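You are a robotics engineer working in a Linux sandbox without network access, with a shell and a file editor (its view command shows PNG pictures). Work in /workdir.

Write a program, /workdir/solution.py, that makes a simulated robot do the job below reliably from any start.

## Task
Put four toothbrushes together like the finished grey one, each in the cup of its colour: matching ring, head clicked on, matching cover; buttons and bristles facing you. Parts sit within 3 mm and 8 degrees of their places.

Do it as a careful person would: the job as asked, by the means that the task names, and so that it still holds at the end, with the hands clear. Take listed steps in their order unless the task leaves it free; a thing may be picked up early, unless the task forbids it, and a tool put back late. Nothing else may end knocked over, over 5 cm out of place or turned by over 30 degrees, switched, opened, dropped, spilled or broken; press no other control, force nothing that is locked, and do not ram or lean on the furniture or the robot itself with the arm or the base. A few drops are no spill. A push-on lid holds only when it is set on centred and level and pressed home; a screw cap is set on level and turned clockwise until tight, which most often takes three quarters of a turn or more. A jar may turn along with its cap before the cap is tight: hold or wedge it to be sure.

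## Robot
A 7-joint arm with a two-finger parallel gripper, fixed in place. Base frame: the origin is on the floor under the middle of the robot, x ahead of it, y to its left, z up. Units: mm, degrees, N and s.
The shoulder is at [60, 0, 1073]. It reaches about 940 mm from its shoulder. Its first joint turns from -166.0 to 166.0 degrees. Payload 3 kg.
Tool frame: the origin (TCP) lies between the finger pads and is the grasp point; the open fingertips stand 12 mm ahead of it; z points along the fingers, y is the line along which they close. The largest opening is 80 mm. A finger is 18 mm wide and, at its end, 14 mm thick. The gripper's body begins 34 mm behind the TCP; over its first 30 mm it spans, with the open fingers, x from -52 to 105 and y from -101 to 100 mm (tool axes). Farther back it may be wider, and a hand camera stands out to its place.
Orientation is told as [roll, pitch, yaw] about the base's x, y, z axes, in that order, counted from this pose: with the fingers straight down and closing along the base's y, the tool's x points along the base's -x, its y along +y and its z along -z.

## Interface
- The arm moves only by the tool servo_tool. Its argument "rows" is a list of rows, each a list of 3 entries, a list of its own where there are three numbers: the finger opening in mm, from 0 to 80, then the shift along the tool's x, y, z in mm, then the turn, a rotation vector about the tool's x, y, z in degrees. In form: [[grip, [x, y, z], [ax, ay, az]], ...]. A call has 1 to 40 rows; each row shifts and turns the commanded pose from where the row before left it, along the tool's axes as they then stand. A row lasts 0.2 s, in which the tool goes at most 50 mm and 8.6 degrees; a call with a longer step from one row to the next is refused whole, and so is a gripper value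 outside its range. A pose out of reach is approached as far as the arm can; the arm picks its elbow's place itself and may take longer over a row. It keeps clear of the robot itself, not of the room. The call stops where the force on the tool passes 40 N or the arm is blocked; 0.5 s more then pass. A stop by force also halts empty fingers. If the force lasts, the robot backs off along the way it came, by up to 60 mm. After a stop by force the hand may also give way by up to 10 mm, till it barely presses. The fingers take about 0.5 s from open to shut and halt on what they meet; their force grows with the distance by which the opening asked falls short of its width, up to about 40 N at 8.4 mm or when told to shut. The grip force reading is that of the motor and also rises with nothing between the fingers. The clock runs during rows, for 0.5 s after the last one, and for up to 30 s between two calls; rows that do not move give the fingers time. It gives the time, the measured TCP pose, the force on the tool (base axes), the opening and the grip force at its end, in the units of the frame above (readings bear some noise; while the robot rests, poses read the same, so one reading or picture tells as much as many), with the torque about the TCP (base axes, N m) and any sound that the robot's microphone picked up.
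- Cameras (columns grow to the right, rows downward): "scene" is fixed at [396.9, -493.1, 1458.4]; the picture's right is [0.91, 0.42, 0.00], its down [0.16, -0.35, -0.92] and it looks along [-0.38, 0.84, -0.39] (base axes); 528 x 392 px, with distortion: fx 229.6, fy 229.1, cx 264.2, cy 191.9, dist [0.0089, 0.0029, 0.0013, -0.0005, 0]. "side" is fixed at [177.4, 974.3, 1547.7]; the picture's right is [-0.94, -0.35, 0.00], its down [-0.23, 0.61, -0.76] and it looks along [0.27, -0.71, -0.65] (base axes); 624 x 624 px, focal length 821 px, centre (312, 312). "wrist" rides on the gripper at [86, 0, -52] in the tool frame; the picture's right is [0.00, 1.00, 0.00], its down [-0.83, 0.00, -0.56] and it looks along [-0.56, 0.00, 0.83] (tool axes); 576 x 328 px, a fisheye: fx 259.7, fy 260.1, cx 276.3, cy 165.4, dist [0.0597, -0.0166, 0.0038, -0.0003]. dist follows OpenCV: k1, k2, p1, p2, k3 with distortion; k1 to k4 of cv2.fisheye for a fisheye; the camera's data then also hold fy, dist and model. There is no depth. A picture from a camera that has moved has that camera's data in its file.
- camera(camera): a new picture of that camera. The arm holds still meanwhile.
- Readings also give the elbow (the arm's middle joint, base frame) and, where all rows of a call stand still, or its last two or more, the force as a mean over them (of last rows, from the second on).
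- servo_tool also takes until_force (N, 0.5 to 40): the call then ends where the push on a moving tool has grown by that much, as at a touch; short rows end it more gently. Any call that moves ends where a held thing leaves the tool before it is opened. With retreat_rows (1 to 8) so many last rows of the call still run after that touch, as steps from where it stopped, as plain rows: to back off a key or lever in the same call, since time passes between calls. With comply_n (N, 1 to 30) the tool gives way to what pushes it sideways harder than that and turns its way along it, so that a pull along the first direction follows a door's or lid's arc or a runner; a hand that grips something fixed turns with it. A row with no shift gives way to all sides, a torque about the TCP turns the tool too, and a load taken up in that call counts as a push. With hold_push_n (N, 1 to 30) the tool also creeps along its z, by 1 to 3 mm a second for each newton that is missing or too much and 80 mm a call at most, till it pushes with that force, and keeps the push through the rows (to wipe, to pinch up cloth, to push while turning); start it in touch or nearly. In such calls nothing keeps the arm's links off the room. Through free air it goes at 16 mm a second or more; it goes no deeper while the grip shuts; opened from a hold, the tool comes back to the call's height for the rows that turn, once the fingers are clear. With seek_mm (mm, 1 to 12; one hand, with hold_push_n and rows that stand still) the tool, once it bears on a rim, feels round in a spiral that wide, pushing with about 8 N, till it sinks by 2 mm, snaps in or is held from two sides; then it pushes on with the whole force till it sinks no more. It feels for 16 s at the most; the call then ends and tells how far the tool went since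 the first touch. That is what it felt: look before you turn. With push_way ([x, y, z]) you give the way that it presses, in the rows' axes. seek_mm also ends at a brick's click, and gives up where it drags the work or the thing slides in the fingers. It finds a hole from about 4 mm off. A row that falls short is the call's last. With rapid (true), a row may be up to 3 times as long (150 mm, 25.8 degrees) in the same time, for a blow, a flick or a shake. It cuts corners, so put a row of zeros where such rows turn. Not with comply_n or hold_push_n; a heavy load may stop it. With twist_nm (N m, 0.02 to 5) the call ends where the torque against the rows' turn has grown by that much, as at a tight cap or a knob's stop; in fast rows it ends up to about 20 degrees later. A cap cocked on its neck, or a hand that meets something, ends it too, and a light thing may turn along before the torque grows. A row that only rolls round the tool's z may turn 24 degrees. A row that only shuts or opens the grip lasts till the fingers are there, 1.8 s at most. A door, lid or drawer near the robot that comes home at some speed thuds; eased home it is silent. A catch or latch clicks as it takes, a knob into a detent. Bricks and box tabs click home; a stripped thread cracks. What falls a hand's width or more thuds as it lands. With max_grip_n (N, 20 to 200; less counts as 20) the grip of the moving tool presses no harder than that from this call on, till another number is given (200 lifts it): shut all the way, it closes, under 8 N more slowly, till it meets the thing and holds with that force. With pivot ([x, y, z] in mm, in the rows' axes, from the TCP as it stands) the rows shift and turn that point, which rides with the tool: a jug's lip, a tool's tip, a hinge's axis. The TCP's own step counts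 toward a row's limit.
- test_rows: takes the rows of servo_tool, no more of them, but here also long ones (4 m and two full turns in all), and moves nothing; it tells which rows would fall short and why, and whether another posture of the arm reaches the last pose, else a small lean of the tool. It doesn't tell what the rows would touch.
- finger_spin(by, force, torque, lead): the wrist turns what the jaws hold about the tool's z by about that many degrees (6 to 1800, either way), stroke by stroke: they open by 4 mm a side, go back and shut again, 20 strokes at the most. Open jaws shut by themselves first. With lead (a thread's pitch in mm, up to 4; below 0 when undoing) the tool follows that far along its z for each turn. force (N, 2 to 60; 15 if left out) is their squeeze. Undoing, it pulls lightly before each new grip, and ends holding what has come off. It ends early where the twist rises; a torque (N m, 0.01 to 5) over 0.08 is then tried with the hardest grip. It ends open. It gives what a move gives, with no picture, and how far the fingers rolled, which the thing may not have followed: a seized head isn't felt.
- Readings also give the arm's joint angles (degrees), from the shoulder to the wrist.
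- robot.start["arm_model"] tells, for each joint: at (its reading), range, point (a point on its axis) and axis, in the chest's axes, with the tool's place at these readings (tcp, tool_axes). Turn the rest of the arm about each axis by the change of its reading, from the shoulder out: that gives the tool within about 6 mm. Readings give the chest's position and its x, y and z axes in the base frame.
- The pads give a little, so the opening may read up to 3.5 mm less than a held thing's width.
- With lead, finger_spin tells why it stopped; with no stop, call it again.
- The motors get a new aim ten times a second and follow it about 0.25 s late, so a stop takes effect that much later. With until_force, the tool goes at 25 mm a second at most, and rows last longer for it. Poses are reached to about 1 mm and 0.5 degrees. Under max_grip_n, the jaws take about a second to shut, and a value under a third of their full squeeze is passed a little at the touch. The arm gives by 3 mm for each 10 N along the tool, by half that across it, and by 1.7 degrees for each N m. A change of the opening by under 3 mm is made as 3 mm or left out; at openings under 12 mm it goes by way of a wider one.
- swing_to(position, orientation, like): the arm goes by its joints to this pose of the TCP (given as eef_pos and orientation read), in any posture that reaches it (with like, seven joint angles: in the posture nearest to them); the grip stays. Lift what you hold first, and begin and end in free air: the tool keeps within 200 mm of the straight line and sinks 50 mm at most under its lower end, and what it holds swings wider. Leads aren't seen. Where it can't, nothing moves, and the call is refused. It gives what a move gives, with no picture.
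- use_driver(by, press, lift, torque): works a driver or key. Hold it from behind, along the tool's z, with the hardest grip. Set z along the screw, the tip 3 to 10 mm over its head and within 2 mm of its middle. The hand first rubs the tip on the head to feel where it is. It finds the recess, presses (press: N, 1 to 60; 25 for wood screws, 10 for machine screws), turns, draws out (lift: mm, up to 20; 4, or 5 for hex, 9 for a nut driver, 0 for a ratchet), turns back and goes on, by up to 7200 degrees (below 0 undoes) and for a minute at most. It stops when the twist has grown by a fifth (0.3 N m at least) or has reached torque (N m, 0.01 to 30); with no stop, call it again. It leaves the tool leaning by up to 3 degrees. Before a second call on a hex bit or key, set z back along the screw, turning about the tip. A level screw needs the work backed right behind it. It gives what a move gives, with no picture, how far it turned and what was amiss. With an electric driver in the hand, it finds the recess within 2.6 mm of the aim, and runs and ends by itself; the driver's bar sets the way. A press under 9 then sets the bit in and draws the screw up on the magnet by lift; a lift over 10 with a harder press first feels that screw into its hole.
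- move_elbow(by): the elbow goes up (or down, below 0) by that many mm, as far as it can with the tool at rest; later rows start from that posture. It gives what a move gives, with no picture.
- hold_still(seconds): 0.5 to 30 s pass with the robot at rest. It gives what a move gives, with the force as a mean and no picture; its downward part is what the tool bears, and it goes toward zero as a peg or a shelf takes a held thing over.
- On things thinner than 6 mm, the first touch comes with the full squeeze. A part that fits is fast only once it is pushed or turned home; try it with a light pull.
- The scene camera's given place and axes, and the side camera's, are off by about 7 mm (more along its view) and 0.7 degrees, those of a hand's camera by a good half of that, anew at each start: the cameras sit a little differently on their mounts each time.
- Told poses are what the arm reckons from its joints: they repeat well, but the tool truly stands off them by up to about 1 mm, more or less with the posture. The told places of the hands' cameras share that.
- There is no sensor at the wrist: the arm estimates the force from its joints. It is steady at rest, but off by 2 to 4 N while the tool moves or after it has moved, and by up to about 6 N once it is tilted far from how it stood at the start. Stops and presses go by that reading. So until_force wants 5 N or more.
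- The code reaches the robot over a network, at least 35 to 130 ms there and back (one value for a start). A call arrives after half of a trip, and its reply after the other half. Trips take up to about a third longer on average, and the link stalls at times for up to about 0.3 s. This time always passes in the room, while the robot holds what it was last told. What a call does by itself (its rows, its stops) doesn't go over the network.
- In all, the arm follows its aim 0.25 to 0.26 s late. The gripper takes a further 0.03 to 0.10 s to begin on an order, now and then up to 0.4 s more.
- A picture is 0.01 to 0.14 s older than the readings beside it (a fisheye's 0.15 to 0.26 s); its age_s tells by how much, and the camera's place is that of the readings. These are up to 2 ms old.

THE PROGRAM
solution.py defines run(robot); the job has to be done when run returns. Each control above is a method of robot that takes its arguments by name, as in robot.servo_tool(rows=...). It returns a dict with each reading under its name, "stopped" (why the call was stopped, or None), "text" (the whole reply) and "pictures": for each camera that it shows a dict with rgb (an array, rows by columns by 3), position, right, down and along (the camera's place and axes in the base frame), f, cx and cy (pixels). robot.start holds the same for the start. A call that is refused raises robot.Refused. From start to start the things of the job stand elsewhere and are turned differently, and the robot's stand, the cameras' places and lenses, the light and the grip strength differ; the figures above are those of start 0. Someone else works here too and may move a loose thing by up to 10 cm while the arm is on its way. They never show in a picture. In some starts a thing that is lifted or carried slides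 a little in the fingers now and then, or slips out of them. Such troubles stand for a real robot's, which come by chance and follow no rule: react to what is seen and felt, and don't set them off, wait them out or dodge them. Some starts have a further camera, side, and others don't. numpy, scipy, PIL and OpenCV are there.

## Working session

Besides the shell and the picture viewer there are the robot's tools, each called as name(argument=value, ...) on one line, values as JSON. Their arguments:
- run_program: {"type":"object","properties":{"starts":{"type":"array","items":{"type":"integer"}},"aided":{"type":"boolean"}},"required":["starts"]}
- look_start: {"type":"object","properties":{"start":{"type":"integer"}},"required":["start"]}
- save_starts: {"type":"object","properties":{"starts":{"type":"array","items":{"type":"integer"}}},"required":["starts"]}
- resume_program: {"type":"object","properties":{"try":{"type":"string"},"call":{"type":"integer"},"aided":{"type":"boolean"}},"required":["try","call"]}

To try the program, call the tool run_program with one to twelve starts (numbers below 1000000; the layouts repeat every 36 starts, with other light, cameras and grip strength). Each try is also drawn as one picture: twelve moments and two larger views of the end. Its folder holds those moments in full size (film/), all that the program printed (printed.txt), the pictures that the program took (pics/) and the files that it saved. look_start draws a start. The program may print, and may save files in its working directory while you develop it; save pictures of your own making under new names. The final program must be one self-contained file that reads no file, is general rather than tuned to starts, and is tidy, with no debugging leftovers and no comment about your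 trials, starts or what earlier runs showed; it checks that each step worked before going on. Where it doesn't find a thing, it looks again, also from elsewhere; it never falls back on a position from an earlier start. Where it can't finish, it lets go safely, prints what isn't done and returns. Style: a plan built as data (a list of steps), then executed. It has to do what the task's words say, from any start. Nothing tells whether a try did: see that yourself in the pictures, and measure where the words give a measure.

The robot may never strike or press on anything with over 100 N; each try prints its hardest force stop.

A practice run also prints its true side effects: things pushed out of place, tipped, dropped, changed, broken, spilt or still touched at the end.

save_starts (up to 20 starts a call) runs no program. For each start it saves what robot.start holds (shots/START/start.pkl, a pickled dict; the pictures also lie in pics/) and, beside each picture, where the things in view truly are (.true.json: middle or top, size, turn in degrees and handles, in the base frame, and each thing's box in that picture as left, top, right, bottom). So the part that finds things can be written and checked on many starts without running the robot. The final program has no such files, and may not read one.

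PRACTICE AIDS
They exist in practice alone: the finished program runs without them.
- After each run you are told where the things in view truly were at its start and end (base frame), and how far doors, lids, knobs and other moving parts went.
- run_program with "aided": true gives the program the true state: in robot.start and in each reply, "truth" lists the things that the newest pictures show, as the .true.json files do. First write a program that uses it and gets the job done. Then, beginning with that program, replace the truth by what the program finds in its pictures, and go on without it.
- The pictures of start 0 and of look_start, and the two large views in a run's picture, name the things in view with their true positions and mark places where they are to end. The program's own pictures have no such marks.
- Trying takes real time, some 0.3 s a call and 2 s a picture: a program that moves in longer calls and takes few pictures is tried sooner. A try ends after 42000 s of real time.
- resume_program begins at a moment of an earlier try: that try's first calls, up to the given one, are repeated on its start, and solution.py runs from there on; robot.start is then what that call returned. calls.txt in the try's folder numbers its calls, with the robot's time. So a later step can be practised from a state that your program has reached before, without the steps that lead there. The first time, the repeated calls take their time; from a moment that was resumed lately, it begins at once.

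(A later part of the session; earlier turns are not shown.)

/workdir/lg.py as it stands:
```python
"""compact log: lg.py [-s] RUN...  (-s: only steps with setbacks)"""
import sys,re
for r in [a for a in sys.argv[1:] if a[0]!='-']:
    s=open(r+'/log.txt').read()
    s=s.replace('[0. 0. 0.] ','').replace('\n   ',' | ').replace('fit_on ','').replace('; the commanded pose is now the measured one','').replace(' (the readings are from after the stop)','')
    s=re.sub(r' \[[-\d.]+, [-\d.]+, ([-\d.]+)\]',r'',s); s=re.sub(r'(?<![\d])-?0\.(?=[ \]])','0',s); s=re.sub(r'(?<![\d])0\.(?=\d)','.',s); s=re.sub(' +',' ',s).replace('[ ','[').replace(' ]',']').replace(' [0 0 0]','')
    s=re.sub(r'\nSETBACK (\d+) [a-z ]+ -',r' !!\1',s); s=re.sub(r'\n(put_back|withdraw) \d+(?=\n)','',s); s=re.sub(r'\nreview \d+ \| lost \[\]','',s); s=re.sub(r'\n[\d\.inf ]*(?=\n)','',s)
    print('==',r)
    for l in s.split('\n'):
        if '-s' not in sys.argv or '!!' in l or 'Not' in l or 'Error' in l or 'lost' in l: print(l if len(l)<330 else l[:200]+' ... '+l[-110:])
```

```bash
cd /workdir && ls && wc -l src/*.py && python lg.py runs/027_start35 runs/027_start20 | cut -c1-220 | head -300
```

```text
__pycache__
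bak
build.py
cal0.py
col.py
crop.py
devlib.py
devsolution.py
dv.py
e1.py
ed.py
exp.py
fing.py
fit0.py
hack.py
hack_drop.py
layouts.pkl
lg.py
m3.npy
o1.txt
o2.txt
orth.py
pics
pv.py
rec.py
resume.pkl
runs
sc3.pkl
sheet.py
shots
sol.py
solution.py
src
start0
summ.py
t1.py
t10.py
t11.py
t12.py
t13.py
t14.py
t15.py
t16.py
t17.py
t18.py
t19.py
t2.py
t20.py
t21.py
t22.py
t23.py
t24.py
t25.py
t26.py
t27.py
t3.py
t30.py
t31.py
t32.py
t33.py
t34.py
t35.py
t4.py
t40.py
t41.py
t42.py
t43.py
t44.py
t45.py
t46.py
t47.py
t48.py
t49.py
t5.py
t50.py
t51.py
t52.py
t6.py
t7.py
t8.py
t9.py
tl.py
v
vis0.py
  179 src/a_base.py
  447 src/b_view.py
  147 src/c_arm.py
  220 src/d_room.py
  363 src/e_scene.py
  372 src/f_work.py
 1728 total
== runs/027_start35
explore 0
bha:43 yha:27 bri:18 pha:27 yri:8 bhe:8 tha:26 pri:10 yhe:6 bco:11 tri:8 phe:6 yco:26 the:6 pco:6 tco:24@1 
blue handle blue 39 | grasp 43 134 [(0, 10), (0, 10)] | w 21.7 | short .4 | seen .65 [.6 -.4 -.2]
set_aside teal cover 56 | grasp 7 16 [(28, 0), (0, 0)] | w 17.7 | hold .9 .2 [-.2 .2 24.] [0 -.8 0]
yellow handle yellow 73 | grasp 27 116 [(150, 40), (150, 40)] | w 23.9 | short -.5 | seen .63 [-.3 -.7 0]
blue ring blue 90 | grasp 18 15 [(50, 10), (80, 10)] | w 18.0 | track .79 [-.3 -.4 0] | short .3 | seen .48 [0 0 .5]
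pink handle pink 107 | grasp 27 116 [(150, 40), (150, 40)] | w 23.9 | short -.8 | seen .65 [.2 -.1 0]
yellow ring yellow 124 | grasp 9 14 [(0, 0), (90, 0)] | w 17.1 | track .74 [-.9 -.2 0] | short .4 | seen .53 [.1 .1 .7]
square blue 141 | track .78 [.2 0 0] | spin 1.5
white head blue 143 | grasp 8 68 [(45, 0), (45, 0)] | w 12.1 | track .54 [.1 -.1 0] | short 12.3 | short 6.7 | push 20 snap | seen .51 [.1 -.3 -.1]
teal handle teal 162 | grasp 26 116 [(135, 40), (135, 40)] | w 24.2 | DROP handle 5 11 !!174 the arm fell short (the held thing left the tool)
review 175 | lost ['white head']
tha:40@0 
set_aside teal handle 205 | elbow 85 40 | grasp 115 20 [(-45, 4), (-30, 5)] | w 25.7
review 227 | lost ['pink cover', 'white head']
tha:26@0 
set_aside teal handle 256 | grasp 34 65 [(150, 16), (90, 60)] | w 25.1
tha:27 pri:10 yhe:12 bco:11 tri:8 phe:6 yco:26 the:6 pco:6 tco:6 
teal handle teal 318 | grasp 27 116 [(105, 40), (105, 40)] | w 23.9 | short -.0 | seen .76 [.3 -.5 -.3]
pink ring pink 335 | grasp 10 14 [(11, 0), (100, 0)] | w 18.3 | track .71 [0 .1 0] | short .6 | seen .5 [-.1 -.1 .9]
square yellow 352 | track .82 [.1 .1 0] | spin .6
white head yellow 354 !!362 it is not where it was
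yhe:6 bco:11 tri:8 phe:6 yco:26 the:27@5 
square yellow 391 | track .82 [0 .1 0] | spin .6
white head yellow 393 | grasp 6 68 [(45, 0), (45, 0)] | w 12.4 | track .59 [.1 -.1 0] | short 6.2 | short 6.1 | push 20 snap | seen .49 [.1 .2 .2]
blue cover blue 412 | grasp 11 23 [(15, 0), (45, 0)] | w 17.7 | short .0 | seen .98 [.1 .1 -.1]
teal ring teal 429 | grasp 8 13 [(60, 0), (90, 0)] | w 18.0 | track .77 [-.2 -.1 0] | short -.1 | seen .48 [.2 .2 -.6]
square pink 446 | track .8 [.1 0 0] | spin .9
white head pink 448 | grasp 6 68 [(45, 0), (45, 0)] | w 12.4 | track .66 [.1 0 0] | short 4.9 | short 4.9 | push 20 snap | seen .52 [-.2 -.4 -.2]
yellow cover yellow 467 | grasp 26 23 [(87, 30), (-45, 30)] | w 20.5 | short 26.0 | short 26.1 | short 25.7 | short 25.8 | short 23.7 | short 23.8 | short 23.8 | short 23.8 | short 25.5 | short 25.6 | short 25.5 | short 
set_aside white head 503 | elbow 100 38 !!520 its pose stays unclear
the:26@0 
set_aside white head 549 | grasp 33 75 [(-20, 30), (90, 50)] | w 3.4 !!564 the fingers closed to 3 mm
the:26@0 
set_aside white head 594 | grasp 33 75 [(-21, 30), (90, 50)] | w .0 !!609 the fingers closed to 0 mm
the:28@0 
set_aside white head 639 | elbow 74 44 | grasp 36 75 [(-22, 26), (90, 55)] | w 3.4 !!655 the fingers closed to 3 mm
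the:26@0 
set_aside white head 685 !!701 its pose stays unclear
the:29@0 
set_aside white head 730 | elbow 75 48 | grasp 103 14 [(158, 4), (123, 7)] | w 13.0 !!746 the arm fell short (stopped in row 7: the held thing left the tool)
the:6 pco:6 tco:6 
square teal 777 | track .81 [.5 -.3 0] | spin -8.7 | w 22.0 | track .83 [.2 -.1 0] | spin -1.8
white head teal 789 !!794 it is not where it was
the:28@0 
set_aside white head 823 | grasp 101 15 [(139, 1), (120, 2)] | w 13.0
the:28@0 
set_aside white head 873 | grasp 35 74 [(120, 30), (90, 55)] | w 11.5 | short .3
review 896 | elbow 84 34 | lost []
pco:10 
pink cover pink 926 | grasp 10 23 [(46, 0), (45, 0)] | w 17.7 !!935 the arm fell short (stopped in row 12: the held thing left the tool)
pco:28@0 
set_aside pink cover 966 | grasp 32 16 [(161, 30), (180, 47)] | w 17.7
pink cover pink 987 | grasp 6 16 [(90, 0), (135, 0)] | w 20.5 | short .5 | seen .87 [-.1 -.1 .7] [0 0 1.]
Not done: the teal brush lacks its head, cover.

== runs/027_start20
explore 0
bha:43 yha:27 bri:29 pha:26 yri:9 bhe:8 tha:26 pri:9 yhe:6 bco:6 tri:22 phe:6 yco:43@6 the:7 pco:28@0 tco:27@0 
set_aside teal cover 39 | grasp 10 23 [(99, 0), (90, 0)] | w 20.8
set_aside pink cover 56 !!61 it is not where it was
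review 61 | lost ['pink cover']
bha:43 yha:27 bri:30 pha:26 yri:9 bhe:8 tha:26 pri:9 yhe:6 bco:7 tri:22 phe:6 yco:49@6 the:7 pco:33@0 tco:7 
set_aside pink cover 90 | grasp 15 14 [(46, 0), (51, 0)] | w 17.6
blue handle blue 107 | grasp 43 134 [(0, 10), (0, 10)] | w 21.4 | short .1 | seen .63 [-.2 -.2 -.8]
yellow handle yellow 124 | grasp 27 116 [(150, 40), (150, 40)] | w 23.9 | DROP handle 10 22 !!136 the arm fell short (the held thing left the tool)
review 137 | lost ['white head']
yha:45@0 
set_aside yellow handle 167 | grasp 121 126 [(60, 1), (0, 0)] | w 22.7
review 188 | lost ['white head']
yha:27@0 
set_aside yellow handle 217 | grasp 32 85 [(180, 31), (90, 60)] | w 24.8
yha:27 bri:30 pha:26 yri:9 bhe:8 tha:30@5 
yellow handle yellow 273 | elbow 120 37 !!282 its button is not seen
yha:27 bri:30 pha:26 yri:9 bhe:8 tha:30@5 
yellow handle yellow 311 !!319 its button is not seen
review 319 | elbow 88 38 | lost []
yha:27 bri:30 pha:26 yri:9 bhe:8 tha:30@5 
yellow handle yellow 349 !!357 its button is not seen
yha:27 bri:30 pha:26 yri:9 bhe:8 tha:30@5 
yellow handle yellow 386 !!394 its button is not seen
review 394 | elbow 73 38 | lost []
yha:27 bri:30 pha:26 yri:9 bhe:8 tha:30@5 
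yellow handle yellow 424 !!432 its button is not seen
yha:27 bri:26 pha:26 yri:9 bhe:8 tha:30@5 
yellow handle yellow 461 !!469 its button is not seen
review 469 | elbow 87 35 | lost []
yha:27 bri:29 pha:26 yri:9 bhe:8 tha:30@5 
yellow handle yellow 499 !!507 its button is not seen
bri:30 pha:26 bhe:8 tha:30@3 
blue ring blue 536 | grasp 30 17 [(140, 20), (80, 20)] | w 17.6 | track .62 [-1.1 0 0] | short .2 | seen .49 [0 0 1.1]
pink handle pink 553 | grasp 26 116 [(135, 40), (135, 40)] | w 24.4 | short .4 | seen .72 [-.4 -.2 .3]
square blue 570 | track .85 [0 .2 0] | spin .1
white head blue 572 | grasp 6 68 [(45, 0), (45, 0)] | w 12.0 | hold .44 .26 [.1 0 -4.9] [0 .1 0] | track .54 | short 6.8 | short 6.3 | push 20 snap | seen .46 [-.1 -.3 0]
set_aside teal handle 591 | grasp 20 106 [(211, 21), (45, 40)] | w 22.5 !!615 the arm fell short (out of reach)
tha:28 pri:9 bco:40 tri:22 phe:6 the:15 tco:45@1 pco:42@6 
teal handle teal 644 | grasp 28 116 [(-30, 40), (150, 40)] | w 24.4 | short -.4 | seen .62 [-.3 -.9 .1]
set_aside teal cover 661 | grasp 36 16 [(210, 20), (180, 20)] | w 25.2
pink ring pink 678 | grasp 9 14 [(60, 0), (90, 0)] | w 17.6 | track .75 [-.7 .2 0] | short .4 | seen .55 [.1 0 1.4]
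blue cover blue 695 | grasp 40 35 [(59, 10), (45, 10)] | w 17.2 | short -.7 | seen .95 [-.5 .1 -.1] [0 0 -1.]
teal ring teal 712 | grasp 22 18 [(45, 10), (95, 10)] | w 17.6 | track .61 [-.8 -.3 0] | short .1 | seen .54 [0 0 .3]
square pink 729 | track .8 [0 .1 0] | spin 1.3
white head pink 731 | grasp 6 68 [(45, 0), (45, 0)] | w 12.0 | track .63 [.2 0 0] | short 6.0 | short 6.1 | push 20 snap | seen .51 [-.1 -.4 -.1]
square teal 750 | track .85 [.1 0 0] | spin 12.0 | w 22.5 | track .86 [-.3 .5 0] | spin -3.2
white head teal 762 | grasp 15 68 [(45, 20), (45, 20)] | w 12.0 | track .54 [.1 0 0] | short 5.3 | short 5.2 | push 20 snap | seen .43 [0 -.1 0]
set_aside pink cover 781 | grasp 28 16 [(0, 20), (55, 20)] | w 25.4
teal cover teal 798 | grasp 7 16 [(150, 0), (45, 0)] | w 17.6 | short .2 | seen 1.0 [-.6 .1 .3]
pink cover pink 815 | grasp 27 23 [(122, 0), (45, 0)] | w 17.6 | short 23.9 | short 23.8 | short 24.0 | short 23.9 | short 23.7 | short 23.9 | short 24.0 | short 24.0 | short 23.6 | short 23.6 | short .2 | seen .84 [-.6 
Not done: the yellow brush lacks its handle, ring, head, cover.
```

```bash
cd /workdir && cat src/a_base.py src/c_arm.py
```

```text
"""Assemble four toothbrushes in the cups of their colours.

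The wrist camera surveys the worktop and part models are fitted to the outlines in its pictures.
A plan (a list of steps) is built from that and then executed. Every step looks at its part again,
picks a grasp that clears the surroundings, and is checked by touch and by sight.
Units are mm, degrees and N; poses are 4 x 4 matrices in the base frame.
"""
import itertools
from collections import Counter, namedtuple
from contextlib import suppress
from copy import copy
from dataclasses import dataclass, replace
from functools import partial

import cv2
import numpy as np
from numpy.linalg import inv, norm
from scipy import ndimage, optimize
from scipy.spatial.transform import Rotation

# ---------------------------------------------------------------- geometry

X, Y, Z = np.eye(3)


def unit(v):
    return v / (norm(v, axis=-1, keepdims=True) + 1e-12)


def shift(v):
    pose = np.eye(4)
    pose[:3, 3] = v
    return pose


def turn(rotvec):
    pose = np.eye(4)
    pose[:3, :3] = cv2.Rodrigues(np.radians(rotvec, dtype=float))[0]
    return pose


def turn_about(point, rotvec):
    return shift(point) @ turn(rotvec) @ shift(-point)


def rotvec_of(pose):
    return Rotation.from_matrix(pose[:3, :3]).as_rotvec(degrees=True)


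def tilt_between(a, b):
    """The shortest rotation vector that takes direction a to direction b."""
    axis = np.cross(a, b)
    return unit(axis) * np.degrees(np.arctan2(norm(axis), a @ b))


def moved_to(pose, position):
    return shift(position - pose[:3, 3]) @ pose


def apply(pose, points):
    return points @ pose[:3, :3].T + pose[:3, 3]


def bearing(v):
    return np.degrees(np.arctan2(v[1], v[0]))


def heading(angle):
    return turn(angle * Z)[:3, 0]


def wrap(angle):
    return (angle + 180) % 360 - 180


def depth_inside(points, point):
    """How far a point is inside the hull of the points, seen from above."""
    return cv2.pointPolygonTest(cv2.convexHull(points[:, :2].astype(np.float32)), point[:2].tolist(), True)


def lattice(*axes):
    return np.stack(np.meshgrid(*axes, indexing="ij"), -1).astype(float)


def box(xs, ys, zs):
    return lattice(xs, ys, zs).reshape(-1, 3)


def lathe(*profile):
    """Points of a round body, from (radius, height) pairs."""
    angles = np.linspace(0, 2 * np.pi, 36, endpoint=False)
    return np.array([(r * np.cos(a), r * np.sin(a), z) for r, z in profile for a in angles])


# ---------------------------------------------------------------- parts

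COLOURS = ("yellow", "pink", "teal", "blue")

# A part's frame has its origin under its foot, z along its axis and its front towards -y.
#   pieces: its convex bodies, whose outline shows above the height `hidden` while it stands
#   extras: further bodies that only take up room
#   marks:  flat patches of another tint, with the way that they face; the first is on its front
#   seat:   where its foot belongs on the part below it, and `entry`: how far it slides on
Shape = namedtuple("Shape", "size pieces hidden extras marks seat entry", defaults=(-1, [], [], (0, 0, 0), 0))
Mark = namedtuple("Mark", "tint corners normal")
SHAPES = {
    "cup": Shape((38, 38, 26), [lathe((17.5, 0), (19.2, 26))], hidden=16),
    "handle": Shape((27, 27, 135), [lathe((13.5, 0), (13.5, 105), (12.9, 115), (12, 122), (11, 131), (9.7, 135))],
                    hidden=36, extras=[lathe((4, 135), (4, 166))],
                    marks=[Mark("white", box((-6, 6), (-14.2, -12.3), (53, 103)), -Y)],
                    entry=27),
    "ring": Shape((19, 19, 9), [lathe((9.5, 0), (9.5, 9))], seat=(0, 0, 135), entry=31),
    "head": Shape((14, 14, 84), [lathe((7, 0), (7, 24), (4, 36))],
                  extras=[box((-6.3, 6.3), (-12, 3), (60, 84))],
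                  marks=[Mark("blue", box((-1.8, 1.8), (-12, -11.5), (63.5, 81.3)), -Y),
                         Mark("blue", box((-1.8, 1.8), (-12, -3.2), (80.5, 81.3)), Z)],
                  seat=(0, 0, 9), entry=22),
    "cover": Shape((17.5, 20.8, 28.8), [box((-8.75, 8.75), (-10.4, 10.4), (0, 28.8))],
                   seat=(0, -4.5, 57.6), entry=27),
}
KINDS = tuple(SHAPES)  # from the bottom up
NECK = lathe((3.5, 38), (3.5, 58))  # of a head; it shows well only when that lies


@dataclass(eq=False)
class Part:
    kind: str
    colour: str
    pose: np.ndarray
    match: float = 0.0  # the share of its outline that the last fit found
    faced: bool = False  # whether its front has been seen

    def __str__(self):
        return f"{self.colour} {self.kind}"

    @property
    def shape(self):
        return SHAPES[self.kind]

    @property
    def foot(self):
        return self.pose[:3, 3]

    @property
    def axis(self):
        return self.pose[:3, 2]

    @property
    def centre(self):
        return self.foot + self.axis * self.shape.size[2] / 2

    @property
    def upright(self):
        return self.axis[2] > .995

    @property
    def fallen(self):
        return self.axis[2] < .8

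    @property
    def small(self):
        return self.kind in ("ring", "cover")

    @property
    def tint(self):
        return "pale" if self.colour == "white" and self.fallen else self.colour

    @property
    def bodies(self):
        return [apply(self.pose, body) for body in self.shape.pieces + self.shape.extras]

    def turned(self, rotvec):
        """Its pose after a turn about its centre."""
        return turn_about(self.centre, rotvec) @ self.pose

    def seat_on(self, below):
        return below.pose @ shift(self.shape.seat)


# ---------------------------------------------------------------- the arm

DOWN = turn(180 * Y)  # the tool with its fingers down, at no yaw
SHOULDER = np.array([60.0, 0.0, 1073.0])
MIDDLE_YAW = 45  # the yaw, counted from the arm's bearing, with the last joint at mid-range
GENTLE, FIRM = 20, 200  # limits of the grip
EMPTY = 1.5  # shut fingers read less than this


class Setback(Exception):
    """Something did not go as it should."""


def tool_pose(position, yaw, tilt=(0, 0, 0)):
    return shift(position) @ turn(tilt) @ turn(yaw * Z) @ DOWN


def tool_terms(pose):
    """The position, yaw and tilt of a pose, with the yaw wound as the last joint can take it."""
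    tilt = tilt_between(-Z, pose[:3, 2])
    middle = bearing(pose[:3, 3] - SHOULDER) + MIDDLE_YAW
    return pose[:3, 3], middle + wrap(bearing(-(turn(-tilt) @ pose)[:3, 0]) - middle), tilt


def between(start, goal, step, swing):
    """Poses on the straight way to a goal, at most `step` mm and about `swing` degrees apart."""
    first, last = tool_terms(start), tool_terms(goal)
    length, yaw, tilt = (norm(b - a) for a, b in zip(first, last))
    count = int(max(length / step, np.hypot(yaw + tilt / 3, tilt) / swing)) + 1
    return [tool_pose(*(a + (b - a) * k / count for a, b in zip(first, last))) for k in range(1, count + 1)]


def wrist_and_elbow(pose, sway=0.0):
    """Roughly where the wrist and the elbow are for a tool pose, with the elbow up or swayed aside."""
    along = pose[:3, 2]
    back = pose[:3, 3] - 207 * along
    elbow = SHOULDER + 300 * Z
    for _ in range(2):
        wrist = back + 88 * unit(elbow - back - along * (along @ (elbow - back)))
        span, way = norm(wrist - SHOULDER), unit(wrist - SHOULDER)
        out = np.clip((span ** 2 + 327 ** 2 - 393 ** 2) / (2 * span), -327, 327)
        up = unit(Z - way * way[2] + sway * (way[1] * X - way[0] * Y))
        elbow = SHOULDER + out * way + np.sqrt(327 ** 2 - out ** 2) * up
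    return wrist, elbow


def stretch(pose):
    """How far the wrist is from the shoulder; the arm is straight at 720 mm."""
    return norm(wrist_and_elbow(pose)[0] - SHOULDER)


def comfortable(pose):
    """Whether the arm holds this pose well inside its reach and its joints' ranges."""
    wrist, elbow = wrist_and_elbow(pose)
    forearm = unit(wrist - elbow) @ pose[:3, :3]
    position, yaw, _ = tool_terms(pose)
    rolls = wrap(np.array([bearing(-forearm), yaw - bearing(position - SHOULDER)]) - MIDDLE_YAW)
    return 260 < norm(wrist - SHOULDER) < 695 and abs(rolls).max() < 146 and forearm[2] < .94


def within_reach(pose):
    """The pose, drawn in towards the robot and turned back as far as the arm needs."""
    position, yaw, tilt = tool_terms(pose)
    middle = bearing(position - SHOULDER) + MIDDLE_YAW
    pose = tool_pose(position, np.clip(yaw, middle - 138, middle + 138), tilt)
    while stretch(pose) > 680:
        pose = shift(5 * unit((SHOULDER - position) * (1, 1, 0))) @ pose
    return pose


class Arm:
    def __init__(self, robot):
        self.robot = robot
        self.reading = robot.start
        self.grip = self.opening
        self.squeeze = GENTLE
        self.sounds = ""

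    @property
    def pose(self):
        pose = shift(self.reading["eef_pos"])
        pose[:3, :3] = Rotation.from_euler("xyz", self.reading["orientation"], degrees=True).as_matrix()
        return pose @ DOWN

    @property
    def opening(self):
        return float(np.clip(self.reading["gripper_width"], 0, 80))

    def _rows(self, goals, step, swing):
        poses = [self.pose]
        for goal in goals:
            if len(poses) == 1 or not np.allclose(poses[-1], goal):
                poses += between(poses[-1], goal, step, swing) + [goal]
        changes = [inv(a) @ b for a, b in zip(poses, poses[1:])]
        return [[self.grip, change[:3, 3].tolist(), rotvec_of(change).tolist()] for change in changes]

    def _still(self, count):
        return [[self.grip, [0, 0, 0], [0, 0, 0]]] * count

    def _send(self, rows, **options):
        """Run rows; tells whether they were stopped."""
        for first in range(0, len(rows), 40):
            self.reading = self.robot.servo_tool(rows=rows[first:first + 40], max_grip_n=self.squeeze, **options)
            self.sounds += str(self.reading.get("heard") or "")
            if self.reading["stopped"] or "out of reach" in self.reading["text"]:
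                return True
        return False

    def can_reach(self, *goals):
        return "would fall short" not in self.robot.test_rows(rows=self._rows(goals, 300, 60))

    def move(self, *goals, step=40):
        """Go through free air and come to rest."""
        if self._send(self._rows(goals, step, 8) + self._still(2)):
            raise Setback(f"the arm fell short ({self.reading['stopped'] or 'out of reach'})")

    def lower(self, goal, force):
        """Line up over a goal and go slowly down to it, or until a touch of that force.
        Tells how far above the goal the tool ends."""
        lined_up = shift(max(self.height_over(goal) - 2, 0) * Z) @ goal
        self._send(self._rows([lined_up, goal], 4, 2), until_force=force)
        return self.height_over(goal)

    def height_over(self, pose):
        return self.pose[2, 3] - pose[2, 3]

    def rise(self, height):
        self.move(shift(height * Z) @ self.pose, step=12)

    def set_grip(self, opening, squeeze=GENTLE):
        self.grip, self.squeeze = float(min(opening, 80)), squeeze
        if self._send(self._still(4)):  # the jolt of the first touch can halt the fingers
            self._send(self._still(4))

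    def feels_something(self):
        """Shut the fingers; tells whether there is anything between them."""
        self.set_grip(0, self.squeeze)
        return self.opening > EMPTY

    def keep_elbow_up(self):
        usual = wrist_and_elbow(self.pose)[1]
        if norm(usual - self.reading["elbow"]) > 70:
            print("   elbow", round(norm(usual - self.reading["elbow"])), end=" ")
            self.reading = self.robot.move_elbow(by=float(max(usual[2] - self.reading["elbow"][2], 0) + 20))
            print(round(norm(usual - self.reading["elbow"])))
```

```bash
cd /workdir && cat src/b_view.py
```

```text
# ---------------------------------------------------------------- pictures

def ramp(x, low, high):
    return np.clip((x - low) / (high - low), 0, 1)


# How much a pixel is of a tint, from a = log(red / green) and b = log(blue / green), both taken
# against the worktop.
TINTS = {
    "yellow": lambda a, b: ramp(-b, .3, .65) * ramp(a, .6, .4),
    "pink": lambda a, b: ramp(a + b / 2, .1, .3) * ramp(b + a / 3, -.05, .08),
    "teal": lambda a, b: ramp(-a, .12, .32) * ramp(b + a / 2, .12, 0),
    "blue": lambda a, b: ramp(b - a, .22, .45) * ramp(b + a / 2, 0, .1) * ramp(-a, 0, .1),
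    "white": lambda a, b: ramp(np.hypot(a + .02, b - .03), .26, .1),
    "wood": lambda a, b: ramp(np.hypot(a - .13, (b + .28) * .6), .14, .06),
}


def chroma(rgb):
    level = np.log(rgb + np.float32(4))
    return level[..., ::2] - level[..., 1:2]


def sample(image, pixels):
    flat = pixels.reshape(len(pixels), -1, 2).astype(np.float32)
    values = cv2.remap(image, flat, None, cv2.INTER_LINEAR, borderMode=cv2.BORDER_REPLICATE)
    return values.reshape(pixels.shape[:-1] + image.shape[2:]).astype(np.float32)


def told_pose(picture):
    pose = shift(picture["position"])
    axes = np.column_stack([picture[name] for name in ("right", "down", "along")])
    pose[:3, :3] = Rotation.from_matrix(axes).as_matrix()
    return pose


class Camera:
    """What is learnt about the wrist camera: its pose on the tool and its colour cast."""

    def __init__(self, picture, tool):
        self.told_mount = self.mount = inv(tool) @ told_pose(picture)
        self.cast = np.ones(3, np.float32)

    def learn_cast(self, views):
        pixels = np.concatenate([view.rgb[view.clear][::7] for view in views])
        bright = pixels[:, 2] >= np.percentile(pixels[:, 2], 70)
        self.cast = np.exp(np.insert(np.median(chroma(pixels[bright]), axis=0), 1, 0))

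    def learn_place(self, views):
        """Shift the mount until the edges of the dark finger pads fall where they are seen."""
        view = views[-1]
        grey = np.median([v.rgb.mean(2) for v in views], axis=0).astype(np.float32)
        half = view.opening / 2
        edges = [((8.75, half + 2, 9.45), (8.75, half + 7, 9.45), Z),
                 ((-8.75, half + 2, -5.47), (-8.75, half + 6, -5.47), -Z),
                 ((8.75, half + 9.38, -3), (8.75, half + 9.38, 7), Y),
                 ((-8.75, half + .1, -4), (-8.75, half + .1, -2), -Y)]
        sides = np.array([(1, 1, 1), (1, -1, 1)])
        points = np.concatenate([np.linspace(a, b, 6) * s for a, b, _ in edges for s in sides])
        outward = np.repeat([n * s for _, _, n in edges for s in sides], 6, axis=0)

        def misfit(offsets, width):
            at = points - np.reshape(offsets, (-1, 1, 3))
            inner, outer = (sample(grey, view.project(apply(view.tool, at + k * width * outward)))
                            for k in (-1, 1))
            return ((inner - outer) / (inner + outer + 40) ** .5).mean(1)

        offsets = box(*[np.arange(-12, 12.1, 1.0)] * 3)
        rough = offsets[misfit(offsets, 1.5).argmin()]
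        simplex = rough + np.vstack([np.zeros(3), np.eye(3)]) * .5
        best = optimize.minimize(lambda offset: misfit(offset, .6)[0], rough, method="Nelder-Mead",
                                 options={"initial_simplex": simplex, "xatol": .02})
        self.mount = shift(best.x) @ self.mount


class View:
    """One picture of the wrist camera, with its fisheye geometry."""

    def __init__(self, picture, opening, camera):
        self.rgb = np.ascontiguousarray(picture["rgb"], np.uint8)
        self.tool = told_pose(picture) @ inv(camera.told_mount)
        self.opening, self.camera = opening, camera
        self.focal = np.array([picture["f"], picture["fy"]])
        self.middle = np.array([picture["cx"], picture["cy"]])
        self.lens = np.append(np.asarray(picture["dist"])[3::-1], 1)
        self.inside, self.clear = self._masks()
        self._tints = {}

    @property
    def pose(self):
        return self.tool @ self.camera.mount

    def tint(self, colour):
        if colour not in self._tints:
            self._tints[colour] = self._paleness() if colour == "pale" else self._hue(colour)
        return self._tints[colour]

    def _hue(self, colour):
        return TINTS[colour](*cv2.split(cv2.GaussianBlur(chroma(self.rgb / self.camera.cast), (0, 0), .7)))

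    def specks(self, colour):
        """How thickly small things of a colour lie around each pixel."""
        small = cv2.morphologyEx(cv2.GaussianBlur(self.tint(colour), (0, 0), 2), cv2.MORPH_TOPHAT, np.ones((21, 21)))
        return cv2.GaussianBlur(small ** 2 * self.clear, (0, 0), 16)

    def _paleness(self):
        """Pale is what is white, and brighter or cooler than what lies around it."""
        level = np.log(self.rgb + np.float32(4))
        pale = cv2.GaussianBlur(2 * level[..., 2] - level[..., 0], (0, 0), .7)
        around = cv2.medianBlur(np.clip(pale * 40, 0, 255).astype(np.uint8), 81) / np.float32(40)
        return self.tint("white") * np.clip((pale - around) / .3, 0, 1.5)

    def project(self, points):
        pose = self.pose
        local = (points - pose[:3, 3]) @ pose[:3, :3]
        radius = np.hypot(local[..., 0], local[..., 1]) + 1e-9
        angle = np.arctan2(radius, local[..., 2])
        scale = angle * np.polyval(self.lens, np.minimum(angle, 1.5) ** 2) / radius
        return local[..., :2] * scale[..., None] * self.focal + self.middle

    def ray(self, pixel):
        flat = (pixel - self.middle) / self.focal
        angle = norm(flat)
        for _ in range(6):
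            angle = norm(flat) / np.polyval(self.lens, angle ** 2)
        return self.pose[:3, :3] @ np.append(unit(flat) * np.sin(angle), np.cos(angle))

    def _masks(self):
        """The pixels inside the lens circle, and those of them that the hand does not cover."""
        mask = np.zeros(self.rgb.shape[:2], np.uint8)
        cv2.circle(mask, self.middle.astype(int), int(1.1 * self.focal[0]), 1, -1)
        mask = np.pad(mask[5:-26, 5:-5], ((5, 26), (5, 5)))
        inside = mask > 0
        half = self.opening / 2
        finger = np.vstack([box((-13, 13), (half - 4, half + 16), (13,)),
                            box((-15, 15), (half - 4, half + 32), (-20, -45))])
        for side in (1, -1):
            pixels = self.project(apply(self.tool, finger * (1, side, 1)))
            cv2.fillConvexPoly(mask, cv2.convexHull(pixels.astype(np.int32)), 0)
        return inside, mask > 0

    def past(self, parts):
        """This view without the pixels that those parts may hide."""
        view, mask = copy(self), self.clear.astype(np.uint8)
        for part in parts:
            if self.shows(self.project(part.centre), held=True):
                cv2.fillPoly(mask, [self.outline(part.bodies[0])[1].astype(np.int32)], 0)
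        view.clear = mask > 0
        return view

    def shows(self, pixels, held=False):
        mask = self.inside if held else self.clear
        columns, rows = (np.clip(pixels[..., k], 0, mask.shape[1 - k] - 1).astype(int) for k in (0, 1))
        return mask[rows, columns]

    def outline(self, body):
        """Points along the outline of a convex body, their pixels and their outward normals."""
        rays = body - self.pose[:3, 3]
        ahead = unit(rays.mean(0))
        across = unit(np.cross(ahead, self.pose[:3, 1]))
        flat = rays @ np.column_stack([across, np.cross(ahead, across)]) / (rays @ ahead)[:, None]
        hull = cv2.convexHull((flat * 1000).astype(np.float32), returnPoints=False)[:, 0]
        loop = body[np.append(hull, hull[0])]
        lengths = np.append(0, np.cumsum(norm(np.diff(self.project(loop), axis=0), axis=1)))
        stations = np.linspace(.3, lengths[-1], int(np.clip(lengths[-1] / 2, 12, 120)), endpoint=False)
        points, onward = (np.column_stack([np.interp(stations + step, lengths, c) for c in loop.T])
                          for step in (0, .05))
        pixels = self.project(points)
        normals = unit(self.project(onward) - pixels)[:, ::-1] * (1, -1)
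        return points, pixels, normals * np.sign(((pixels - pixels.mean(0)) * normals).sum())

    def slopes(self, points, normals):
        """The pixels that each point moves along its normal for a mm along x, y and z."""
        moved = self.project(points + .01 * np.eye(3)[:, None]) - self.project(points)
        return (moved * normals).sum(2).T * 100

    def edges(self, pixels, normals, colour, reach):
        """How far along each normal the colour ends, in pixels, and whether it clearly does."""
        steps = np.arange(-reach - 4, reach + 4.1, .5)
        across = pixels[:, None] + steps[:, None] * normals[:, None]
        strips = sample(self.rgb, across)
        kernel = np.sign(np.arange(6, -7, -1)) / 6
        drop = ndimage.correlate1d(sample(self.tint(colour), across), kernel, axis=1)[:, 8:-8]
        at = (drop - .01 * abs(steps[8:-8])).argmax(1) + 8
        for _ in range(2):
            window = strips[np.arange(len(at))[:, None], at[:, None] + np.arange(-5, 6)]
            window = window - window[:, -2:].mean(1, keepdims=True)
            step = window[:, :2].mean(1, keepdims=True)
            filled = np.clip((window * step).sum(2) / ((step ** 2).sum(2) + 1e-6), -.2, 1.2)
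            offsets = steps[at] + (filled[:, 1:-1].sum(1) - 4.5) / 2
            at = np.clip(np.rint((offsets - steps[0]) * 2).astype(int), 5, len(steps) - 6)
        return offsets, drop.max(1) > .45


# ---------------------------------------------------------------- fitting and finding

# How far a pose may be off: three shifts and three turns.
LOOSE = (20, 20, 20, 30, 30, 30)
LEVEL = (20, 20, 20, .02, .02, 30)
SIDEWAYS = (20, 20, .02, .02, .02, .02)
WIDE = (8, 6, 4, 3, 2, 2)  # how many pixels away edges are looked for, round by round


def facing(part, mark, view):
    """How squarely a mark faces the camera."""
    return unit(apply(inv(part.pose), view.pose[:3, 3]) - mark.corners.mean(0)) @ mark.normal


def outline_errors(part, view, reach, held=False):
    """The outline points found in a view, their errors in pixels, the pixels that each one moves
    for a mm of shift, and how many points were looked for."""
    if not view.shows(view.project(part.centre), held=True):
        return np.zeros((0, 3)), np.zeros(0), np.zeros((0, 3)), 0
    bodies = [(part.tint, piece) for piece in part.shape.pieces]
    if part.tint == "pale":
        bodies.append((part.tint, NECK))
    if part.tint == "white":  # too faint against the worktop to go by alone
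        bodies += [mark[:2] for mark in part.shape.marks if facing(part, mark, view) > .3]
    results = []
    for colour, body in bodies:
        points, pixels, normals = view.outline(apply(part.pose, body))
        results.append((points, pixels, normals, *view.edges(pixels, normals, colour, reach)))
    points, pixels, normals, errors, found = (np.concatenate(column) for column in zip(*results))
    wanted = view.shows(pixels, held) & (part.fallen | ((points - part.foot) @ part.axis > part.shape.hidden))
    found &= wanted
    return points[found], errors[found], view.slopes(points, normals)[found], wanted.sum()


def motion_slopes(points, slopes, frame):
    """Pixels per mm and per degree of a motion of the points along and about a frame's axes."""
    turns = np.radians(np.cross(points - frame[:3, 3], slopes))
    return np.hstack([slopes @ frame[:3, :3], turns @ frame[:3, :3]])


def motion(step):
    return shift(step[:3]) @ turn(step[3:6])


def rate(part, views, held=False):
    """The share of a part's outline that is where its pose says, in the better half of the views."""
    shares = []
    for view in views:
        _, errors, slopes, wanted = outline_errors(part, view, 2, held)
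        if wanted > 8:
            shares.append((abs(errors) < .6 + .4 * norm(slopes, axis=1)).sum() / wanted)
    return np.mean(sorted(shares)[len(shares) // 3:]) if shares else 0.0


def fit(parts, views, freedom, reaches=(6, 4, 3, 2, 2), axes=np.eye(4), held=False, calibrate=False):
    """Move the parts, and with `calibrate` the camera's mount, until the outlines match the views.

    `freedom` is counted along `axes`. A seventh unknown of each part takes up the blur of its edge.
    """
    mount_freedom = (.3, .3, .02, 1, 1, 1) if calibrate else (1e-4,) * 6
    stiffness = np.concatenate([np.tile([*freedom, .1], len(parts)), mount_freedom]) ** -2.0
    total = np.zeros(len(stiffness))
    for reach in reaches:
        matrix, pull = np.diag(stiffness), -stiffness * total
        frames = [moved_to(axes, part.centre) for part in parts]
        for (k, part), view in itertools.product(enumerate(parts), views):
            points, errors, slopes, wanted = outline_errors(part, view, reach, held)
            if len(errors) <= .15 * wanted:
                continue
            errors = errors - total[7 * k + 6]
            rows = np.column_stack([motion_slopes(points, slopes, frames[k]), np.ones(len(errors)),
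                                    -motion_slopes(points, slopes, view.tool)])
            weighted = rows.T / (1 + (errors / (reach ** 2 / 8)) ** 2)
            index = np.r_[7 * k:7 * k + 7, -6:0]
            matrix[np.ix_(index, index)] += weighted @ rows
            pull[index] += weighted @ errors
        step = np.linalg.solve(matrix, pull)
        total += step
        for k, part in enumerate(parts):
            change = frames[k] @ motion(step[7 * k:]) @ inv(frames[k])
            part.pose = change @ part.pose
            if part.kind != "cover":  # a round outline tells nothing of the spin
                part.pose = part.turned(-(rotvec_of(change) @ part.axis) * part.axis)
        if calibrate:
            views[0].camera.mount = motion(step[-6:]) @ views[0].camera.mount
    for part in parts:
        part.match = rate(part, views, held)


def nearest_views(views, point, count):
    showing = [view for view in views if view.shows(view.project(point))]
    return sorted(showing, key=lambda view: norm(view.pose[:3, 3] - point))[:count]


def votes(views, points, colours):
    """For each colour, the share of the views in which each point has it."""
    tints = np.zeros((len(colours),) + points.shape[:-1], np.float32)
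    count = np.zeros(points.shape[:-1], np.float32)
    for view in views:
        pixels = view.project(points)
        shown = view.shows(pixels)
        count += shown
        for k, colour in enumerate(colours):
            tints[k] += shown * sample(view.tint(colour), pixels)
    return tints / np.maximum(count, min(3, len(views)))


def peaks(share, points, radii, height):
    """The places where votes between two radii, over some height, stand out; the plainest first."""
    cell, layer = norm(points[1, 0, 0] - points[0, 0, 0]), norm(points[0, 0, 1] - points[0, 0, 0])
    distance = norm(lattice(*[np.arange(-12, 13)] * 2), axis=-1) * cell
    lump, around = ((low <= distance) & (distance <= high) for low, high in (radii, radii[1] + np.array([4, 13])))
    contrast = cv2.filter2D(share, -1, lump / lump.sum() - around / around.sum())
    contrast = ndimage.uniform_filter1d(contrast, int(height / layer) | 1, mode="constant")
    window = [int(18 / cell) | 1] * 2 + [int((height + 20) / layer) | 1]
    best = (contrast == ndimage.maximum_filter(contrast, window)) & (contrast > .12)
    return points[best][np.argsort(-contrast[best])]


# The attitudes in which each kind of part may rest, from which fits are started.
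STANDING = [np.eye(4)]
RESTING = {
    "ring": STANDING + [turn(a * Z) @ turn(90 * X) for a in range(0, 180, 45)]
    + [turn(a * Z) @ turn(40 * X) for a in range(0, 360, 90)],
    "cover": [turn(a * Z) @ turn(side) for side in (0 * X, 90 * X, 90 * Y) for a in range(0, 180, 45)],
}


def best_of(trials):
    return max(trials, key=lambda trial: trial.match)


def recognise(kind, colour, place, attitudes, views):
    """The best fit of such a part with its centre near a place."""
    views, rough = nearest_views(views, place, 8), SIDEWAYS if kind == "head" else LEVEL
    middle = shift(-Z * SHAPES[kind].size[2] / 2)
    trials = [Part(kind, colour, shift(place) @ attitude @ middle) for attitude in attitudes]
    fit(trials, views, rough, (7, 5, 3))
    trials = sorted(trials, key=lambda trial: -trial.match)[:4]
    fit(trials, views, LOOSE if trials[0].small else rough, (4, 3, 3, 2, 2))
    return best_of(trials)


def recognise_fallen(kind, colour, place, views):
    """The best fit of a long part that lies or leans through a place."""
    views = nearest_views(views, place, 8)
    width, _, length = SHAPES[kind].size
    along = np.linspace(4, length - 4, 12)
    probes = np.vstack([box((0, -width / 2 - 5, width / 2 + 5), (0,), along), box((0,), (0,), (-8, length + 8))])
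    poses = np.array([turn(angle * Z) @ turn(tilt * X)
                      for angle in range(0, 360, 5) for tilt in (12, 24, 36, 48, 60, 72, 81, 88)])
    poses = np.vstack([shift(place) @ poses @ shift(-height * Z) for height in along])
    points = probes @ poses[:, :3, :3].transpose(0, 2, 1) + poses[:, None, :3, 3]
    part = Part(kind, colour, poses[-1])
    scores = votes(views, points, [part.tint])[0] ** 2 @ np.repeat((1, -.5, -1), (12, 24, 2))
    part.pose = poses[scores.argmax()]
    settle(part, views)
    return part


def levelled(part):
    """A copy of a part, tipped onto the face that it is nearest to resting on."""
    faces = np.vstack([part.pose[:3, :3].T, -part.pose[:3, :3].T])
    if part.kind != "cover":
        faces = np.array([part.axis, -part.axis, unit(Z - part.axis * part.axis[2])])
    return replace(part, pose=part.turned(tilt_between(faces[faces[:, 2].argmax()], Z)))


def settle(part, views):
    """Fit a resting part anew, from about where it was."""
    best = fit_resting(part, views) if part.small or not part.fallen else part
    if part.small and best.match < .75:
        afresh = recognise(part.kind, part.colour, best.centre, RESTING[part.kind], views)
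        best = best_of([best, fit_resting(afresh, views)])
    if not (part.small or best.upright):
        best = fit_tipped(best, views)
    part.pose, part.match = best.pose, best.match
    if (part.kind == "ring" and part.axis[2] < 0
            or part.kind == "cover" and end_brightness(part, 1, views) < end_brightness(part, 0, views)):
        part.pose = part.turned(180 * part.pose[:3, 0])


def fit_resting(part, views):
    """A part is taken to be on one of its faces unless a lean fits clearly better."""
    leaning = replace(part)
    fit([leaning], views, LOOSE, WIDE)
    trials = [levelled(part), levelled(leaning), replace(leaning, pose=leaning.turned(tilt_between(leaning.axis, Z)))]
    lean = norm(rotvec_of(inv(leaning.pose) @ trials[1].pose))
    if part.kind == "head" and part.upright:
        del trials[1:]
        fit(trials, views, SIDEWAYS, WIDE)
    else:
        fit(trials, views, LEVEL, WIDE)
    best = best_of(trials)
    return leaning if lean > (15 if part.kind == "ring" else 6) and leaning.match > best.match + .08 else best


def fit_tipped(part, views):
    """A long part that leans or lies: try it shifted lengthwise and end for end. Its foot is plain."""
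    poses = [part.pose]
    if part.fallen:
        poses.append(part.turned(180 * unit(np.cross(part.axis, Z))))
        poses = [pose @ turn((bearing(pose[2]) + 90) * Z) for pose in poses]
    trials = [replace(part, pose=pose @ shift(along * Z)) for pose in poses for along in (0, -9, 9)]
    fit(trials, views, LOOSE, WIDE)
    foot = box((-4, 0, 4), (0,), range(3, 33, 4))
    return max(trials, key=lambda trial: trial.match * votes(views, apply(trial.pose, foot), [part.tint]).mean()
               ** part.fallen)


def end_brightness(cover, end, views):
    """How bright a cover's foot (0) or top (1) is against the rest of it; the open end is dark."""
    patch = apply(cover.pose, box((-3, 0, 3), (-4, 0, 4), (end * 28.8,)))
    whole = apply(cover.pose, box((-7, 0, 7), (-9, 0, 9), (4, 11, 18, 25)))
    ratios = [np.mean(sample(view.rgb, view.project(patch))) / np.mean(sample(view.rgb, view.project(whole)))
              for view in nearest_views(views, cover.centre, 10)
              if unit(view.pose[:3, 3] - cover.centre) @ cover.axis * (2 * end - 1) > .4]
    return np.median(ratios) if ratios else .6


def mark_contrast(part, mark, view):
    """How much more of a mark's tint shows on it than on either side of it."""
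    inner = box(*np.linspace(mark.corners[0], mark.corners[-1], 5)[1:-1].T)
    aside = (mark.corners[-1, 0] + 3.5) * X
    pixels = view.project(apply(part.pose, np.array([inner, inner + aside, inner - aside])))
    on, *beside = sample(view.tint(mark.tint), pixels).mean(1)
    return (on - max(beside)) * view.shows(pixels).all()


def face(part, views):
    """Spin a handle or a head to where its marks are seen, if they are."""
    trials = [replace(part, pose=part.pose @ turn(spin * Z)) for spin in range(0, 360, 6)]
    for trial in trials:
        trial.match = sum(ramp(facing(trial, mark, view), .2, .7) * mark_contrast(trial, mark, view)
                          for mark in part.shape.marks for view in views)
    part.faced = best_of(trials).match > .35
    if part.faced:
        part.pose = best_of(trials).pose


def spin_error(handle, view):
    """By how many degrees the button panel is further round than the handle's pose says."""
    mark, spin = handle.shape.marks[0], 0.0
    for reach in (8, 4, 2):
        points, pixels, normals = view.outline(apply(handle.pose @ turn(spin * Z), mark.corners))
        errors, found = view.edges(pixels, -normals, handle.colour, reach)
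        slopes = motion_slopes(points, view.slopes(points, -normals), handle.pose)[:, 5]
        sides = [found & (side * slopes > .5 * abs(slopes).max()) for side in (1, -1)]
        if min(side.sum() for side in sides) > 4:
            spin += np.mean([np.median(errors[side] / slopes[side]) for side in sides])
    return spin
```

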